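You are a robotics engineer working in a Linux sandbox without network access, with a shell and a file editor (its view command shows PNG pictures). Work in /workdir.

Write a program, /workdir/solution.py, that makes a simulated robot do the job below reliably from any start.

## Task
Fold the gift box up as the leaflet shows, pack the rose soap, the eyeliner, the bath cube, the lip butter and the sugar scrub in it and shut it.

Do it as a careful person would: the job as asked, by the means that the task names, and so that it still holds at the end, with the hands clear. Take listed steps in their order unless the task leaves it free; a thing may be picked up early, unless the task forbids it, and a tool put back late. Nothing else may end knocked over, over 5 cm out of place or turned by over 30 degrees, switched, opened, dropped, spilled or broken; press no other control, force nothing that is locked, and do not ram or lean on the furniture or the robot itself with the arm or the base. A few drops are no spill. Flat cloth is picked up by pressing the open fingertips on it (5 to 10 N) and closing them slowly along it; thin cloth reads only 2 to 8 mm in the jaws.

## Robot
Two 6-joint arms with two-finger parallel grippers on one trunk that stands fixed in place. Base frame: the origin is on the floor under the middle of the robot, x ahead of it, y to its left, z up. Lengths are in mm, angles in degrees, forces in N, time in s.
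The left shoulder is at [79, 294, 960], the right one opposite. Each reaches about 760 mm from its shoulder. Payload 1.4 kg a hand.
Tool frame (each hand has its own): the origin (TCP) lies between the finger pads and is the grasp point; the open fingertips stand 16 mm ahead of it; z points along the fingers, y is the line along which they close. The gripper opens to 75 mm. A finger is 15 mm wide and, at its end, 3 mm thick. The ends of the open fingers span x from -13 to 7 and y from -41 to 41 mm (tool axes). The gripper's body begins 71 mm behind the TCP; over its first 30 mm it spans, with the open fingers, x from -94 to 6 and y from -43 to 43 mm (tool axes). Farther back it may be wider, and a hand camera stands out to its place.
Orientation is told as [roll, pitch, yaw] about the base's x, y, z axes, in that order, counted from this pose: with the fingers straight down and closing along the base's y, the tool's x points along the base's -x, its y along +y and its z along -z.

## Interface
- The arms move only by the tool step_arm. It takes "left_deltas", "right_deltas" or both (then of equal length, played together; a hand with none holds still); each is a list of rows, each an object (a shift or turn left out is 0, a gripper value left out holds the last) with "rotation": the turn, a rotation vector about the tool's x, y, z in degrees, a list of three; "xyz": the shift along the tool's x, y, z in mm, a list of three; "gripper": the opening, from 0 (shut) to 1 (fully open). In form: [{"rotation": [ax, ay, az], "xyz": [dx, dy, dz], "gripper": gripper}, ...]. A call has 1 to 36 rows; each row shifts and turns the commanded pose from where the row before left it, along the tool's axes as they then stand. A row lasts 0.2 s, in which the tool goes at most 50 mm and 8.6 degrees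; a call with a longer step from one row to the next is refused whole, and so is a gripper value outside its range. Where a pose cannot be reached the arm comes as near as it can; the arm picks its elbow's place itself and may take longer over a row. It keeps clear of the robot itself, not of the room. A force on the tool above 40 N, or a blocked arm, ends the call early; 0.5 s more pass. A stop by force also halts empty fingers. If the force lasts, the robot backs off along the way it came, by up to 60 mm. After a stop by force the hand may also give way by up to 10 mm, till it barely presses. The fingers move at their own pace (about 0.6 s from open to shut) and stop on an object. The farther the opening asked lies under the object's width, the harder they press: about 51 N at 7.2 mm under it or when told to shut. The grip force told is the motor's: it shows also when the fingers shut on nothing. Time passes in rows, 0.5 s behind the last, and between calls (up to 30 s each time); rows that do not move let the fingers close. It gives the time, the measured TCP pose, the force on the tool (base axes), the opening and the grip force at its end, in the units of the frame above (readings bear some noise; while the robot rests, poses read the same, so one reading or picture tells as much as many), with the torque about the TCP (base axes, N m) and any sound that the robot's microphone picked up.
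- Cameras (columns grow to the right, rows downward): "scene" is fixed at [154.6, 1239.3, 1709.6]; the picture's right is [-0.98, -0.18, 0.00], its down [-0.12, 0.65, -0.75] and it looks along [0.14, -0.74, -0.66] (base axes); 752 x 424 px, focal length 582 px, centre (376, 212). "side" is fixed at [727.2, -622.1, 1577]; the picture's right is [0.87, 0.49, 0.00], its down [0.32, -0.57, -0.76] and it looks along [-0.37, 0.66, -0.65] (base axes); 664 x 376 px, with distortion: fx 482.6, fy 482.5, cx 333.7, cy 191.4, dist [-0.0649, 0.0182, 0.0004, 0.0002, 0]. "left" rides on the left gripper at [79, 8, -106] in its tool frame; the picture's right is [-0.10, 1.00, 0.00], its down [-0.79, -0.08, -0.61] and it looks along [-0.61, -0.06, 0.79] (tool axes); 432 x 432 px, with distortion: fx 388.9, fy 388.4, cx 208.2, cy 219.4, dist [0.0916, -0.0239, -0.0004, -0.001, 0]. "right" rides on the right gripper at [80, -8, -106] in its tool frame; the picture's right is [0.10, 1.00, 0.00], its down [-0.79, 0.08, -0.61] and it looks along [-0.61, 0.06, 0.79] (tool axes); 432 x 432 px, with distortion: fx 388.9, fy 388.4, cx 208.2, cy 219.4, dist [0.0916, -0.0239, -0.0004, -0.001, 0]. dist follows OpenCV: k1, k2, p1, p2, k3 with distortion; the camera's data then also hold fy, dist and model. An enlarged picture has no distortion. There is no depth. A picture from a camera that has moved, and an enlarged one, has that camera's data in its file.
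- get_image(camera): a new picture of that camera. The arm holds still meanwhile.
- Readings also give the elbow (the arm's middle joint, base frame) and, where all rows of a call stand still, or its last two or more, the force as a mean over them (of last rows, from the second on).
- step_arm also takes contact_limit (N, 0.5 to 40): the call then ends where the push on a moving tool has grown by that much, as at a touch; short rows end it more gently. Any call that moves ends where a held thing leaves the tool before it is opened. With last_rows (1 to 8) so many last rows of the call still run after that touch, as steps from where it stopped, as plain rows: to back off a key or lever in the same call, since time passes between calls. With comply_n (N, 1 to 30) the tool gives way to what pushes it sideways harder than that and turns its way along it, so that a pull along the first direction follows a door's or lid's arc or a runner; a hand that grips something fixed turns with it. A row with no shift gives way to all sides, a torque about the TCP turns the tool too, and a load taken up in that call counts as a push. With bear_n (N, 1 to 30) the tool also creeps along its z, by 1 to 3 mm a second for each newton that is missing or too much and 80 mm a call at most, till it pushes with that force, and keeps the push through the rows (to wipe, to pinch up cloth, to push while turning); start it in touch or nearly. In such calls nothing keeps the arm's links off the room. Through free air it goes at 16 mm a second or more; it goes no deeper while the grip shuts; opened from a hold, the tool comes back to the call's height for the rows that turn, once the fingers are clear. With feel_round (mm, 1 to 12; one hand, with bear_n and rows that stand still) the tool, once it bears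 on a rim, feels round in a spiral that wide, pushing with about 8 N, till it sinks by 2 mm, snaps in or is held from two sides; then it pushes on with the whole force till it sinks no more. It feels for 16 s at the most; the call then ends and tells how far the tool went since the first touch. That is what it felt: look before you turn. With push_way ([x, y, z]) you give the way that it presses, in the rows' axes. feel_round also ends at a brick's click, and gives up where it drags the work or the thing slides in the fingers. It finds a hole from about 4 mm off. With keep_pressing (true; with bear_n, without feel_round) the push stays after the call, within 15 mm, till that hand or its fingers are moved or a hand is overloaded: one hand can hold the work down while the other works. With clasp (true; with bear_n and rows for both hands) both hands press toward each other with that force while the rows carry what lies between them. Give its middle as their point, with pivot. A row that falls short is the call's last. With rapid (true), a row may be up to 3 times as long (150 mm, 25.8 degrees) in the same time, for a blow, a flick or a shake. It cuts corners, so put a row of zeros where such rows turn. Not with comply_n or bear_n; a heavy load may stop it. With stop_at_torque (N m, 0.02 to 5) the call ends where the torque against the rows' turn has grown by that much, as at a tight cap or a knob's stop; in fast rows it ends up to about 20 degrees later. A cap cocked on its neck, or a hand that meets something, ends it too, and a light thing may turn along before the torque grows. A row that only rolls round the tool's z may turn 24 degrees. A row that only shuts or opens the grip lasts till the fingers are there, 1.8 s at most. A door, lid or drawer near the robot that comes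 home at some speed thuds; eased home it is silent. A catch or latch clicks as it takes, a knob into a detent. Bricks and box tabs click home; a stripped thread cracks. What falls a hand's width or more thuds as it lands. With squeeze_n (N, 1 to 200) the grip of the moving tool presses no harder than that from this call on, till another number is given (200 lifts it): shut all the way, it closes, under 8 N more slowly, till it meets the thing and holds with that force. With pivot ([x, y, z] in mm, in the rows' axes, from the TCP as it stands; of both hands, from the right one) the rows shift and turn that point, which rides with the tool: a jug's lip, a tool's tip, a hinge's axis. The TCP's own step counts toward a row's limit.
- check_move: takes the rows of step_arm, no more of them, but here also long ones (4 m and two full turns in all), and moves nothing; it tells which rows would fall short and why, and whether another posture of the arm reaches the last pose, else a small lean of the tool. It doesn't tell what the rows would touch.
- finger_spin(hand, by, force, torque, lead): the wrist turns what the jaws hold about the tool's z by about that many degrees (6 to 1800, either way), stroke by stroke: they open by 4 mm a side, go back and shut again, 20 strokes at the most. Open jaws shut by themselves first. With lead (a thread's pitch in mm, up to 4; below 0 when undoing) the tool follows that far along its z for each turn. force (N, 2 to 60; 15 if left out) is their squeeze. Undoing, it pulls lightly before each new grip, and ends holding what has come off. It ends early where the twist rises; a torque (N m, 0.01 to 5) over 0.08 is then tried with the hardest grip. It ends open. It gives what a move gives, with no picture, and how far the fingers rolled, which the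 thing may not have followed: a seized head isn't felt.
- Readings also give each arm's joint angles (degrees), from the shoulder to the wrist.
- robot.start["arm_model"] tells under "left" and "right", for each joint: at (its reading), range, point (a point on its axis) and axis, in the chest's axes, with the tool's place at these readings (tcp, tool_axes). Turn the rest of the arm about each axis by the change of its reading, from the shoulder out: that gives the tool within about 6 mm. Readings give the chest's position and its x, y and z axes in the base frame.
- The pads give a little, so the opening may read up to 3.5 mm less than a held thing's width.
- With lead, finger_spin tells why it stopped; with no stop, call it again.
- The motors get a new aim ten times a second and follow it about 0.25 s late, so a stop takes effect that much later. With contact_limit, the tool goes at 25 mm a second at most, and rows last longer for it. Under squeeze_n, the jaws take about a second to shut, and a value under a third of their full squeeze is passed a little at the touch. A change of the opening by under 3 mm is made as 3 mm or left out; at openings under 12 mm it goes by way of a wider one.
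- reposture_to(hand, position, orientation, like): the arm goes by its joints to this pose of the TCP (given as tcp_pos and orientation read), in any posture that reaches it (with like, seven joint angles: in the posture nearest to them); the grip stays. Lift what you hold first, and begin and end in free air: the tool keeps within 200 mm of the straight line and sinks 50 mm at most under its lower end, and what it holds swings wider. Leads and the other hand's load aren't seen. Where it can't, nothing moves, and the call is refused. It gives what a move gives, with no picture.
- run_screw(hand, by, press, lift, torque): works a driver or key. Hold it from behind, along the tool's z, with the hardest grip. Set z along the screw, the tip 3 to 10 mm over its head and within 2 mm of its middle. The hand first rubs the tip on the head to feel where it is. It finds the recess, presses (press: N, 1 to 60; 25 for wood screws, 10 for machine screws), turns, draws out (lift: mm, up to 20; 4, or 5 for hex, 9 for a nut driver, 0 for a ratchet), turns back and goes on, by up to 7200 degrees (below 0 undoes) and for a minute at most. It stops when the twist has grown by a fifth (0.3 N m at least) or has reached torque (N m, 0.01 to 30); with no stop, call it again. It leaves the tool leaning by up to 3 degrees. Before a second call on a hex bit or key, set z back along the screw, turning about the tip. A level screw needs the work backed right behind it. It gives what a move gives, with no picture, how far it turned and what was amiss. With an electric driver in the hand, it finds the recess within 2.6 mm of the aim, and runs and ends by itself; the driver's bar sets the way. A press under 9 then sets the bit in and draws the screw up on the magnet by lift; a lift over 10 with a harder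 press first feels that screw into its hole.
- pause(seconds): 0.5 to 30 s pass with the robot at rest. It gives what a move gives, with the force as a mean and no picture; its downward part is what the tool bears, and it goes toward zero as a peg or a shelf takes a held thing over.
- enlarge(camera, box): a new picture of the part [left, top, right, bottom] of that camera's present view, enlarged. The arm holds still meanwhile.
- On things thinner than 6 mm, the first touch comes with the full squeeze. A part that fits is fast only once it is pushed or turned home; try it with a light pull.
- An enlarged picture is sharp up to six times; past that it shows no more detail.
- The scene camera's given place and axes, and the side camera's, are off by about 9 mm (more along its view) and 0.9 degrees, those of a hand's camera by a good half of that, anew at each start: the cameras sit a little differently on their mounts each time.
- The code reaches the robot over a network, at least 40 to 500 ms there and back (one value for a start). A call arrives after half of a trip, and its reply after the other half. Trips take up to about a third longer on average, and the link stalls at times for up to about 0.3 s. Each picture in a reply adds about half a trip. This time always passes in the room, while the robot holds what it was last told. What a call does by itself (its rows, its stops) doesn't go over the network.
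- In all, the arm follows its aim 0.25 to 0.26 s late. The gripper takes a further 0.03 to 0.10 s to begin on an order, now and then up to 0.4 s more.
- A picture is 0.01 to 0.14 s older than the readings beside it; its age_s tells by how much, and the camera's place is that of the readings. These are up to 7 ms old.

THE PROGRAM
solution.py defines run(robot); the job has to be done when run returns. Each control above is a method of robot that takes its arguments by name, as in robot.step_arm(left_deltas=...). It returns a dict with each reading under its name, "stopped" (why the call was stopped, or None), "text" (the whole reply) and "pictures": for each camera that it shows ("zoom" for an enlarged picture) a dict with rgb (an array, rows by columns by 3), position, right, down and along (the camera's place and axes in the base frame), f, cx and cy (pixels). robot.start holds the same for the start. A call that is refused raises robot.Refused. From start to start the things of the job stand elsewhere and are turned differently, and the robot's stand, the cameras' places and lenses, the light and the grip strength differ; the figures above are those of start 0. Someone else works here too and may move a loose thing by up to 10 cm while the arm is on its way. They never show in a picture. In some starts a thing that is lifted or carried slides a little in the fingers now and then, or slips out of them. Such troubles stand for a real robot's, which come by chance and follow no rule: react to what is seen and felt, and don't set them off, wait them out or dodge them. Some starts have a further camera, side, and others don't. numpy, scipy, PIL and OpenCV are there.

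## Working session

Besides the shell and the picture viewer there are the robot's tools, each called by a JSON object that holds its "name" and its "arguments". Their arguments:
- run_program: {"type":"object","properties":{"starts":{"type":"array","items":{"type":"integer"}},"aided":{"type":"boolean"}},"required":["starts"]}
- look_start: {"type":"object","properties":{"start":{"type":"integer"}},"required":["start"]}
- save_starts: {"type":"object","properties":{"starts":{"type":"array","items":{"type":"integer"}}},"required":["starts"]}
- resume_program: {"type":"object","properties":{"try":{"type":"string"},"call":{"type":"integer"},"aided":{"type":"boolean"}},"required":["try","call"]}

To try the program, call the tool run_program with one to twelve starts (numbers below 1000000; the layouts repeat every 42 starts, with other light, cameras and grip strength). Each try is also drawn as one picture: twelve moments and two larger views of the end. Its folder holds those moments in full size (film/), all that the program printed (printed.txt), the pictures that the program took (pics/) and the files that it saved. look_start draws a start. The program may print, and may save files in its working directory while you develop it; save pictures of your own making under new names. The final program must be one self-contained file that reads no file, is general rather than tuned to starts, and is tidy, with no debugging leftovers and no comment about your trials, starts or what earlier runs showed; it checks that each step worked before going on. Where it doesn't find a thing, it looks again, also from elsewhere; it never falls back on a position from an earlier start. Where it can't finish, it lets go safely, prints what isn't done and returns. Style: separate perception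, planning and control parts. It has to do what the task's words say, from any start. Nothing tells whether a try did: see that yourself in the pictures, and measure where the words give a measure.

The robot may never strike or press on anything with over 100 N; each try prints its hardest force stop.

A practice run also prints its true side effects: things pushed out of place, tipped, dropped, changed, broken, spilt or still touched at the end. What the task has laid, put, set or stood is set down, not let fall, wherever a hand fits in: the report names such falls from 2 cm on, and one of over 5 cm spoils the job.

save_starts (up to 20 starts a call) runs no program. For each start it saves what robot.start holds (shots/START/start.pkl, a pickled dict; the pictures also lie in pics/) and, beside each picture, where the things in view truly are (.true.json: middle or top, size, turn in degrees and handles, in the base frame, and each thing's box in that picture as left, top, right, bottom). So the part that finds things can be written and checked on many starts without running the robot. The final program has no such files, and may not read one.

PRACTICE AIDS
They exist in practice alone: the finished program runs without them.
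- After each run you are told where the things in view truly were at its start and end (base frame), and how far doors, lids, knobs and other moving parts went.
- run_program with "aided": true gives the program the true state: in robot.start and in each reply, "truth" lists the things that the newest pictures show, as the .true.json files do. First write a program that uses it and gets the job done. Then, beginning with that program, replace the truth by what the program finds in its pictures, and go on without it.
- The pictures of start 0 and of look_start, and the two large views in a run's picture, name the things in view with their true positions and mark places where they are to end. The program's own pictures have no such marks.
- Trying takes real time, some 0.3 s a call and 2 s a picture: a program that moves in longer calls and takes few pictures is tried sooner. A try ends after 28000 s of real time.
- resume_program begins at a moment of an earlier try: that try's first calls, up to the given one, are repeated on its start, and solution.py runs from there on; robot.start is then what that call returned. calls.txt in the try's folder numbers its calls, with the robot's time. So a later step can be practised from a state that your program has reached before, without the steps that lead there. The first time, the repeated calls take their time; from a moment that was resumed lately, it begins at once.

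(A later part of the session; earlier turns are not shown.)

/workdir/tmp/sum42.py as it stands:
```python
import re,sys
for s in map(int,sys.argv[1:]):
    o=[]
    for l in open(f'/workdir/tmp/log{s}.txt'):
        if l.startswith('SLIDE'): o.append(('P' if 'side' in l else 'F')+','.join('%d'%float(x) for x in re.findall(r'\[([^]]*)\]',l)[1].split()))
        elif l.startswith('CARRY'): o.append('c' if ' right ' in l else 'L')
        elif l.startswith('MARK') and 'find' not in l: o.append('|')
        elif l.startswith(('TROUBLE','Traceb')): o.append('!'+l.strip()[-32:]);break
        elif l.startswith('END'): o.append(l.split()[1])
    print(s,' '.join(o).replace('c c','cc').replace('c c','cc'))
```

```bash
cd /workdir && python3 tmp/sum42.py $(seq 0 41) 2>&1 | tail -50
```

```text
0 | cc P355,135,-10 c P415,135,20 | c | | c P375,90,10 | cccc L | | t884
1 cc P495,180,20 | P475,135,-20 | P475,180,0 | P495,90,10 | c P475,0,0 | ccccc | | t899
2 P435,135,0 | P435,90,-10 | | | P455,-45,0 | cccccc | | t823
3 | P395,135,0 | | | P375,90,10 | ccccccc | | t798
4 | | | | P375,90,10 | ccccc | | t755
5 P375,135,0 | | | | P375,90,10 | cccccc | | t798
6 | P395,135,0 | | | P375,90,10 | ccccc | | t763
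7 | P375,135,0 | | | P375,45,10 | ccc L c | | t805
8 | P335,270,-20 c P375,270,20 | | P295,315,-10 | c L P375,90,10 | L L c L c | | t889
9 | | | | P455,-45,0 | ccccccc | | t798
10 | L P395,180,-10 | P415,225,0 | | cc P395,45,10 | ccccc | | t836
11 P355,180,0 | P295,180,-10 P335,225,20 | | P375,225,-10 | P355,90,10 | cccccccc | | t865
12 | cc P395,180,10 | | | P375,90,10 | cc L ccc | | t831
13 | c P375,180,-10 | L P395,225,0 | | P375,90,10 | cc L L L | | t823
14 P435,225,0 | L c P415,90,-10 | | | P435,0,20 | ccccc | | t850
15 | L c P395,135,0 c | | | P375,90,10 | ccc L c | | t843
16 | c P375,90,-10 | P395,135,0 | | P395,45,10 | ccccc | | t808
17 | | P395,135,0 | | P375,90,10 | ccccc | | t791
18 | | | | P375,90,10 | cccccc | | t779
19 P415,135,0 | | | | P415,45,10 | ccccc | | t786
20 | P395,135,0 | | | P375,90,10 | ccccc | | t756
21 c P375,90,20 | P395,135,0 P355,135,10 P375,135,0 | | | P375,90,10 | ccc L c | | t868
22 | c P355,135,-10 L P395,180,10 | | | P375,90,10 | ccc L c | | t836
23 P495,180,20 | cc P455,90,-10 | | P455,90,0 | P455,-45,0 | ccccc | | t834
24 | | P395,135,0 | | P375,90,10 | cccc L c | | t793
25 | cc P395,90,-10 | P395,135,0 | | P375,90,10 | cccccc | | t827
26 | ccc L L P415,90,-10 | P395,135,0 | | P415,45,10 | cc L cc L L | | t929
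27 | c P375,135,0 | | | P375,90,10 | L cc L c | | t820
28 | | P395,135,0 | | P375,90,10 | cccccc | | t781
29 | c P415,135,20 | L | | c P375,90,10 | L L ccc | | t835
30 | P355,135,-10 P415,135,0 | | | P375,90,10 | L cccccc | | t840
31 P415,180,0 | cc P355,135,-10 P395,180,10 | | | P375,90,10 | cccc L | | t865
32 | | c P395,135,0 | | P375,90,10 | L cccc | | t802
33 | c P435,90,-10 | c | |
34 |
35 | P395,180,0 cc P375,90,-10 P415,135,0 | | | P375,90,10 | c L ccccc | | t874
36 | P375,135,0 | | | P375,45,-10 | ccccc | | t784
37 P395,225,0 | c P375,90,-10 | P395,135,0 | | P375,45,-10 | cccccc | | t818
38 P395,180,0 | cc P375,90,-10 | P395,135,0 | | P375,45,-10 | ccccc | | t821
39 | cc !ind no way to carry the eyeliner
40 | P395,135,0 | | | P375,90,10 | ccccc | | t746
41 | | | | | ccccc | | t714
```

```bash
cd /workdir && P=$(ps -o ppid= -p $(pgrep -f "sleep 120" | head -1)); kill $P; pkill -f "sleep 120"; for s in 42 43 44 53 54 55 56 65 68 75 77 79; do echo "== $s"; grep -E "MARK|TROUBLE|STOP|END" runs/050_start$s/log.txt | cut -c1-200; done
```

```text
== 42
MARK find_box 25 t52 wall95 cpu6 437,259,-14 
MARK find_gifts 40 t71 wall131 cpu8 437,259,-14 
  STOP 130 stopped in row 7 (left hand): the held thing left the tool; the commanded pose is now the  []
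MARK fold_sides 173 t399 wall908 cpu25 458,261,-11 ls=79 rs=84
MARK fold_ears 320 t781 wall2098 cpu220 406,176,0 inn=15 lbe=82 rbe=84
MARK roll_front 389 t914 wall2492 cpu225 397,174,2 fro=90 inn=91 lbe=82 lfe=90 rbe=84 rfe=90 top=88
MARK fold_lid_flaps 532 t1232 wall3297 cpu247 390,171,0 fro=90 inn=91 lbe=82 lw=93 rbe=84 rfe=90 rs=89 top=88
MARK raise_back 593 t1397 wall4025 cpu445 366,87,10 fro=90 inn=91 lfe=90 ls=89 rbe=85 rfe=90 rs=89 top=88 tuc=64
  STOP 655 stopped in row 9 (left hand): the held thing left the tool; the commanded pose is now the  []
MARK pack 712 t1631 wall4523 cpu455 367,88,10 fro=90 inn=91 lbe=85 lfe=90 ls=89 rbe=85 rfe=90 rs=89 top=88
  STOP 722 stopped in row 5 (right hand): the held thing left the tool; the commanded pose is now the []
  STOP 724 stopped in row 5 (right hand): the held thing left the tool; the commanded pose is now the []
MARK shut 739 t1720 wall4769 cpu458 366,88,10 fro=90 inn=91 lfe=90 ls=90 lw=93 lid=93 rfe=90 top=88 tuc=87
END t1726 366,88,10 
== 43
MARK find_box 25 t46 wall84 cpu5 514,307,-5 
MARK find_gifts 66 t95 wall175 cpu12 514,307,-5 
  STOP 178 stopped in row 11 (left hand): the held thing left the tool; the commanded pose is now the []
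TROUBLE 206 the left side doesn't stay up
MARK find_gifts 228 t390 wall846 cpu31 502,314,-5 ls=55
MARK fold_sides 371 t679 wall1559 cpu52 498,175,19 ls=79 rbe=-5 rfe=-5 rs=86
MARK fold_ears 475 t918 wall2236 cpu129 466,178,0 inn=13 lbe=86 lfe=86 rbe=84 rs=74
  STOP 526 stopped in row 4 (right hand): the held thing left the tool; the commanded pose is now the []
MARK roll_front 548 t1032 wall2579 cpu134 465,178,1 fro=90 inn=97 lbe=86 lfe=90 ls=89 rbe=84 rs=89 top=82
MARK fold_lid_flaps 733 t1398 wall3500 cpu163 506,47,10 lbe=86 ls=90 lw=95 rbe=84 rs=89 rw=89 tuc=64
TROUBLE 816 the box can't be made out
TROUBLE 836 the box can't be made out
TROUBLE 855 the box can't be made out
TROUBLE 874 the box can't be made out
END t1702 482,0,1 bac=5 lbe=86 ls=90 lw=95 lid=-3 rbe=84 rs=89 rw=87 tuc=49
== 44
MARK find_box 25 t47 wall91 cpu6 458,144,-8 
MARK find_gifts 56 t86 wall162 cpu10 458,144,-8 
  STOP 146 stopped in row 12 (left hand): the held thing left the tool; the commanded pose is now the []
MARK fold_sides 280 t536 wall1238 cpu35 441,131,-1 ls=80 rbe=-6 rs=86
MARK fold_ears 371 t742 wall1782 cpu80 436,92,-9 lbe=84 lfe=84 ls=77 rbe=82 rfe=89
MARK roll_front 442 t864 wall2152 cpu86 435,88,-8 fro=90 inn=92 lbe=84 lfe=90 ls=89 rbe=81 rfe=90 top=87
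MARK fold_lid_flaps 591 t1173 wall2956 cpu109 426,86,-5 fro=90 inn=92 lbe=83 lfe=90 ls=89 rbe=81 rfe=90 rs=89 top=87
MARK raise_back 639 t1314 wall3493 cpu207 438,-1,10 fro=90 inn=92 lbe=85 lfe=90 ls=89 rbe=85 rfe=90 rs=89 top=87
MARK pack 732 t1455 wall3789 cpu213 438,-2,10 fro=90 inn=92 lbe=85 lfe=90 ls=89 rbe=85 rfe=90 rs=89 top=87
  STOP 743 stopped in row 5 (right hand): the held thing left the tool; the commanded pose is now the []
  STOP 745 stopped in row 5 (right hand): the held thing left the tool; the commanded pose is now the []
MARK shut 760 t1539 wall3980 cpu215 438,-3,10 fro=90 inn=92 lfe=90 ls=90 lw=94 lid=94 rfe=90 top=87 tuc=86
END t1543 438,-3,10 
== 53
MARK find_box 25 t57 wall102 cpu6 319,124,-5 
MARK find_gifts 74 t121 wall226 cpu14 319,124,-5 
  STOP 170 stopped in row 4 (left hand): the force on the tool passed its limit at 40 N (the readings []
MARK fold_sides 219 t413 wall951 cpu37 376,92,0 ls=81 rs=82
MARK fold_ears 322 t674 wall1803 cpu179 390,181,0 inn=20 lbe=86 lfe=84 ls=80 rfe=81 rs=71
MARK roll_front 391 t788 wall2168 cpu184 390,179,2 inn=91 lbe=86 lfe=90 rbe=86 top=89
  STOP 441 stopped in row 10 (left hand): the held thing left the tool; the commanded pose is now the []
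  STOP 520 stopped in row 13 (left hand): the held thing left the tool; the commanded pose is now the []
  STOP 533 stopped in row 27 (left hand): the held thing left the tool; the commanded pose is now the []
  STOP 534 stopped in row 1 (left hand): the held thing left the tool; the commanded pose is now the  []
MARK fold_lid_flaps 586 t1176 wall3192 cpu213 384,166,-1 lbe=85 ls=89 lw=93 rbe=86 rs=89 rw=93 tuc=63
TROUBLE 699 the back wall doesn't stay up
MARK find_gifts 719 t1462 wall4045 cpu321 370,94,9 bac=18 lbe=86 ls=89 lw=93 rbe=86 rs=90 rw=75 tuc=53
TROUBLE 763 the box can't be made out
MARK find_gifts 785 t1584 wall4357 cpu343 370,94,9 fro=90 inn=91 lfe=90 lw=93 rfe=90 rw=75 top=88 tuc=54
MARK raise_back 800 t1619 wall4468 cpu347 370,94,9 fro=90 inn=91 lbe=86 lfe=90 ls=89 lw=93 rfe=90 rs=90 top=88
TROUBLE 928 the eyeliner can't be laid in the box
TROUBLE 960 the eyeliner can't be found
TROUBLE 960 the eyeliner can't be laid in the box
TROUBLE 994 the eyeliner can't be found
TROUBLE 994 the eyeliner can't be laid in the box
TROUBLE 1028 the eyeliner can't be found
TROUBLE 1028 the eyeliner can't be laid in the box
END t2031 370,94,9 bac=38 inn=91 rbe=86 rs=90 rw=75 top=88 tuc=54
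== 54
MARK find_box 25 t46 wall86 cpu5 389,325,-13 
MARK find_gifts 40 t65 wall121 cpu8 389,325,-13 
  STOP 71 stopped in row 3 (left hand): the held thing left the tool; the commanded pose is now the  []
  STOP 115 stopped in row 12 (left hand): the held thing left the tool; the commanded pose is now the []
  STOP 116 stopped in row 1 (left hand): the held thing left the tool; the commanded pose is now the  []
MARK fold_sides 145 t278 wall636 cpu21 387,323,-13 ls=83
MARK fold_ears 261 t523 wall1348 cpu111 397,176,0 inn=15 lbe=80 lfe=90 rbe=84 rfe=81
  STOP 283 stopped in row 7 (left hand): the held thing left the tool; the commanded pose is now the  []
MARK roll_front 348 t666 wall1733 cpu118 395,174,1 fro=90 inn=92 lbe=80 lfe=90 ls=89 rbe=84 rfe=90 rs=89 top=88
  STOP 408 stopped in row 12 (left hand): the held thing left the tool; the commanded pose is now the []
MARK fold_lid_flaps 510 t1016 wall2638 cpu145 411,180,-3 fro=90 inn=92 lbe=80 lfe=90 ls=89 lw=92 rfe=90 rs=89 top=87
MARK raise_back 562 t1163 wall3148 cpu226 379,88,9 fro=90 inn=94 lfe=90 ls=89 lw=92 rfe=90 rs=89 top=85 tuc=56
MARK pack 681 t1346 wall3537 cpu234 378,87,9 fro=90 inn=94 lbe=85 lfe=90 ls=89 rbe=85 rfe=90 rs=89 top=85
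  STOP 691 stopped in row 5 (right hand): the held thing left the tool; the commanded pose is now the []
  STOP 693 stopped in row 5 (right hand): the held thing left the tool; the commanded pose is now the []
MARK shut 708 t1430 wall3722 cpu236 378,83,9 bac=88 lbe=90 lid=94 rbe=90 rfe=90 rs=90 rw=93 top=85
END t1436 378,83,9 
== 55
MARK find_box 25 t53 wall93 cpu5 414,364,-8 
MARK find_gifts 56 t101 wall179 cpu11 414,364,-8 
  STOP 163 stopped in row 26 (left hand): the held thing left the tool; the commanded pose is now the []
  STOP 164 stopped in row 1 (left hand): the held thing left the tool; the commanded pose is now the  []
MARK fold_sides 178 t385 wall836 cpu26 426,359,-8 ls=83 rs=84
MARK fold_ears 292 t659 wall1672 cpu128 392,182,-11 inn=19 lbe=88 rbe=80 rfe=89
MARK roll_front 366 t829 wall2289 cpu225 395,221,1 fro=90 inn=92 lbe=88 lfe=90 ls=89 rbe=80 rs=89 top=88
MARK fold_lid_flaps 498 t1164 wall3126 cpu246 411,213,-10 fro=90 inn=92 lfe=90 lw=87 rfe=90 rs=89 rw=94 top=88 tuc=64
TROUBLE 540 the box can't be made out
MARK find_gifts 568 t1352 wall3787 cpu428 374,88,9 fro=90 inn=94 lbe=88 lfe=90 ls=89 rbe=81 rfe=90 rs=89 top=85
  STOP 585 None ['left hand out of reach, approached as far as the arm can: row 25 (row 25: joint 6 at its end (1 is at the shoulder); short by 14.0 mm and 3.0 degrees)']
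MARK raise_back 587 t1404 wall3910 cpu432 374,88,9 fro=90 inn=94 lfe=90 ls=89 lw=87 rfe=90 rs=89 top=85 tuc=61
MARK pack 671 t1551 wall4220 cpu435 375,86,9 bac=38 fro=90 inn=94 lbe=88 ls=89 rbe=85 rfe=90 rs=89 top=85
MARK shut 699 t1647 wall4455 cpu438 375,87,9 fro=90 inn=94 lfe=90 ls=90 lw=88 lid=94 rfe=90 top=85 tuc=86
END t1654 375,87,9 
== 56
MARK find_box 25 t58 wall99 cpu6 480,154,-18 
MARK find_gifts 40 t75 wall131 cpu9 480,154,-18 
  STOP 178 stopped in row 19 (left hand): the held thing left the tool; the commanded pose is now the []
MARK fold_sides 220 t469 wall1080 cpu33 440,179,-11 ls=79 rfe=-6 rs=86
MARK fold_ears 332 t704 wall1720 cpu60 421,178,-6 lbe=88 lfe=87 ls=76 rbe=84
MARK roll_front 400 t833 wall2104 cpu65 420,174,-4 fro=90 inn=94 lbe=88 lfe=90 ls=89 rbe=84 rfe=90 rs=89 top=86
MARK fold_lid_flaps 530 t1125 wall2854 cpu83 427,181,-5 inn=94 lbe=88 lfe=90 ls=89 lw=94 rbe=83 top=86 tuc=64
TROUBLE 644 the box can't be made out
MARK find_gifts 678 t1483 wall3891 cpu229 440,4,0 bac=3 fro=90 inn=94 lfe=90 ls=89 rbe=84 rfe=90 rs=89 top=86
MARK raise_back 711 t1574 wall4150 cpu240 440,4,1 fro=90 inn=94 lfe=90 ls=89 lw=93 rfe=90 rs=89 top=86 tuc=58
MARK pack 783 t1701 wall4428 cpu243 440,3,1 fro=90 inn=94 lfe=90 ls=89 lw=93 rbe=85 rfe=90 rs=89 top=86
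  STOP 793 stopped in row 5 (left hand): the force on the tool passed its limit at 40 N (the readings []
TROUBLE 793 the right and left hand was stopped
  STOP 794 stopped in row 7 (right hand): the held thing left the tool; the commanded pose is now the []
TROUBLE 816 the box can't be made out
MARK find_gifts 833 t1812 wall4689 cpu261 438,-6,1 bac=39 lbe=88 ls=89 lw=93 lid=16 rbe=85 rs=89 rw=76 tuc=58
  STOP 843 stopped in row 5 (left hand): the force on the tool passed its limit at 44 N (the readings []
TROUBLE 843 the right and left hand was stopped
TROUBLE 865 the box can't be made out
END t1890 437,-14,1 bac=40 inn=96 lbe=88 lfe=90 ls=89 lw=93 lid=18 top=83 tuc=58
== 65
MARK find_box 25 t55 wall98 cpu5 553,228,22 
TROUBLE 99 the sugar scrub can't be found
TROUBLE 145 the sugar scrub can't be found
MARK find_gifts 188 t290 wall530 cpu23 553,228,22 
  STOP 311 stopped in row 3 (left hand): the force on the tool passed its limit at 40 N (the readings []
  STOP 322 stopped in row 3 (left hand): the force on the tool passed its limit at 40 N (the readings []
TROUBLE 327 the left side doesn't stay up
MARK find_gifts 347 t588 wall1231 cpu43 522,227,21 ls=31
TROUBLE 515 the right side doesn't stay up
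MARK find_gifts 537 t926 wall2028 cpu73 516,171,12 ls=30
  STOP 736 stopped in row 20 (left hand): the force on the tool passed its limit at 40 N (the reading []
TROUBLE 746 the right side doesn't stay up
MARK find_gifts 770 t1348 wall3000 cpu113 492,121,8 ls=29
  STOP 861 stopped in row 18 (left hand): the force on the tool passed its limit at 40 N (the reading []
TROUBLE 917 the right side doesn't stay up
END t1620 438,128,7 ls=29
== 68
MARK find_box 25 t54 wall100 cpu5 455,260,23 
MARK find_gifts 64 t101 wall187 cpu10 455,260,23 
MARK fold_sides 214 t421 wall946 cpu28 445,253,24 ls=83 rfe=-8 rs=86
MARK fold_ears 329 t654 wall1643 cpu135 420,143,-19 lbe=85 lfe=83 rbe=84 rfe=80
  STOP 417 None ['right hand out of reach, approached as far as the arm can: row 7 (row 7: the arm would meet the other arm; short by 9.0 mm and 0.0 degrees)']
MARK roll_front 422 t832 wall2195 cpu181 397,136,1 fro=90 inn=91 lbe=85 lfe=90 ls=89 rbe=84 rs=89 top=88
  STOP 463 stopped in row 27 (left hand): the held thing left the tool; the commanded pose is now the []
MARK fold_lid_flaps 548 t1097 wall2889 cpu199 391,134,0 fro=90 inn=91 lfe=90 ls=89 lw=98 rw=87 top=88 tuc=65
TROUBLE 605 the box can't be made out
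TROUBLE 624 the box can't be made out
TROUBLE 643 the box can't be made out
MARK find_gifts 683 t1412 wall3833 cpu377 390,81,22 fro=90 inn=91 lfe=90 lw=98 lid=-2 rfe=90 rw=87 top=88 tuc=58
TROUBLE 742 the box can't be made out
END t1559 418,50,11 fro=90 inn=91 lbe=85 lfe=90 ls=89 rbe=84 rfe=90 rs=89 top=88
== 75
TROUBLE 3 the blank can't be seen
MARK find_box 30 t60 wall117 cpu13 427,310,-5 
MARK find_gifts 55 t89 wall168 cpu16 427,310,-5 
MARK fold_sides 194 t381 wall863 cpu34 419,307,-4 ls=83 rs=84
MARK fold_ears 314 t646 wall1691 cpu181 433,95,21 lbe=80 lfe=86 ls=78 rbe=83
MARK roll_front 377 t750 wall2012 cpu187 438,94,21 lbe=80 lfe=90 ls=89 rbe=83 rs=89 top=89
TROUBLE 421 the box can't be made out
TROUBLE 444 the box can't be made out
TROUBLE 467 the box can't be made out
TROUBLE 490 the box can't be made out
END t1014 294,210,17 
== 77
MARK find_box 25 t46 wall88 cpu5 351,242,7 
MARK find_gifts 40 t61 wall116 cpu8 351,242,7 
  STOP 123 None ['left hand out of reach, approached as far as the arm can: row 10 (row 10: the arm would meet the other arm; short by 9.0 mm and 4.0 degrees)']
MARK fold_sides 171 t368 wall865 cpu45 396,193,22 ls=84 rbe=-6 rfe=-6 rs=84
MARK fold_ears 268 t580 wall1474 cpu95 400,137,1 inn=19 lbe=85 lfe=85 rbe=80 rfe=84 top=2
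  STOP 328 None ["right hand out of reach, approached as far as the arm can: row 1 (row 1: the arm can't take that pose from this posture; short by 0.0 mm and 3.0 degre"]
MARK roll_front 340 t703 wall1843 cpu101 400,136,1 fro=90 inn=93 lbe=85 lfe=90 ls=89 rbe=80 rfe=90 rs=89 top=86
MARK fold_lid_flaps 477 t1001 wall2614 cpu122 395,135,2 fro=90 inn=94 lbe=85 ls=89 rbe=80 rfe=90 rs=89 top=86
  STOP 529 None ["left hand out of reach, approached as far as the arm can: row 1 (row 1: the arm can't take that pose from this posture; short by 16.0 mm and 4.0 degre"]
TROUBLE 541 the box can't be made out
MARK find_gifts 562 t1203 wall3290 cpu253 385,76,10 fro=90 inn=97 lbe=85 lfe=90 ls=89 rbe=82 rfe=90 rs=89 top=82
MARK raise_back 562 t1203 wall3290 cpu253 385,76,10 fro=90 inn=97 lbe=85 lfe=90 ls=89 rbe=82 rfe=90 rs=89 top=82
MARK pack 660 t1387 wall3690 cpu273 385,75,10 bac=26 fro=90 inn=97 lbe=83 lfe=90 ls=89 lw=95 rbe=82 top=82
  STOP 671 stopped in row 5 (right hand): the held thing left the tool; the commanded pose is now the []
  STOP 673 stopped in row 5 (right hand): the held thing left the tool; the commanded pose is now the []
MARK shut 688 t1476 wall3889 cpu276 384,72,10 fro=90 inn=97 lfe=90 ls=90 lw=94 lid=92 rfe=90 top=82 tuc=88
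END t1481 384,72,10 
== 79
MARK find_box 25 t52 wall95 cpu6 493,233,-19 
MARK find_gifts 64 t115 wall208 cpu14 493,233,-19 
MARK fold_sides 219 t480 wall1064 cpu35 426,224,-1 ls=80 rs=85
MARK fold_ears 356 t797 wall2048 cpu143 418,96,-18 inn=19 lbe=87 lfe=82 rbe=85
  STOP 418 None ["right hand out of reach, approached as far as the arm can: row 1 (row 1: the arm can't take that pose from this posture; short by 0.0 mm and 3.0 degre"]
MARK roll_front 430 t972 wall2653 cpu244 436,225,1 fro=90 inn=92 lbe=87 lfe=90 ls=89 rbe=85 rs=89 top=87
MARK fold_lid_flaps 575 t1306 wall3475 cpu267 436,227,2 inn=92 lbe=86 lfe=90 ls=89 lw=94 rw=87 top=87 tuc=67
  STOP 610 None ['left hand out of reach, approached as far as the arm can: row 16 (row 16: joint 4 at its end (1 is at the shoulder); short by 7.0 mm and 0.0 degrees)']
TROUBLE 610 the left hand was stopped
  STOP 611 None ['left hand out of reach, approached as far as the arm can: row 4 (row 4: joint 4 at its end (1 is at the shoulder); short by 16.0 mm and 0.0 degrees)']
TROUBLE 636 the box can't be made out
TROUBLE 659 the box can't be made out
TROUBLE 682 the box can't be made out
END t1578 400,508,77 bac=19 fro=90 inn=92 lbe=86 lfe=90 ls=89 lw=94 top=87
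```

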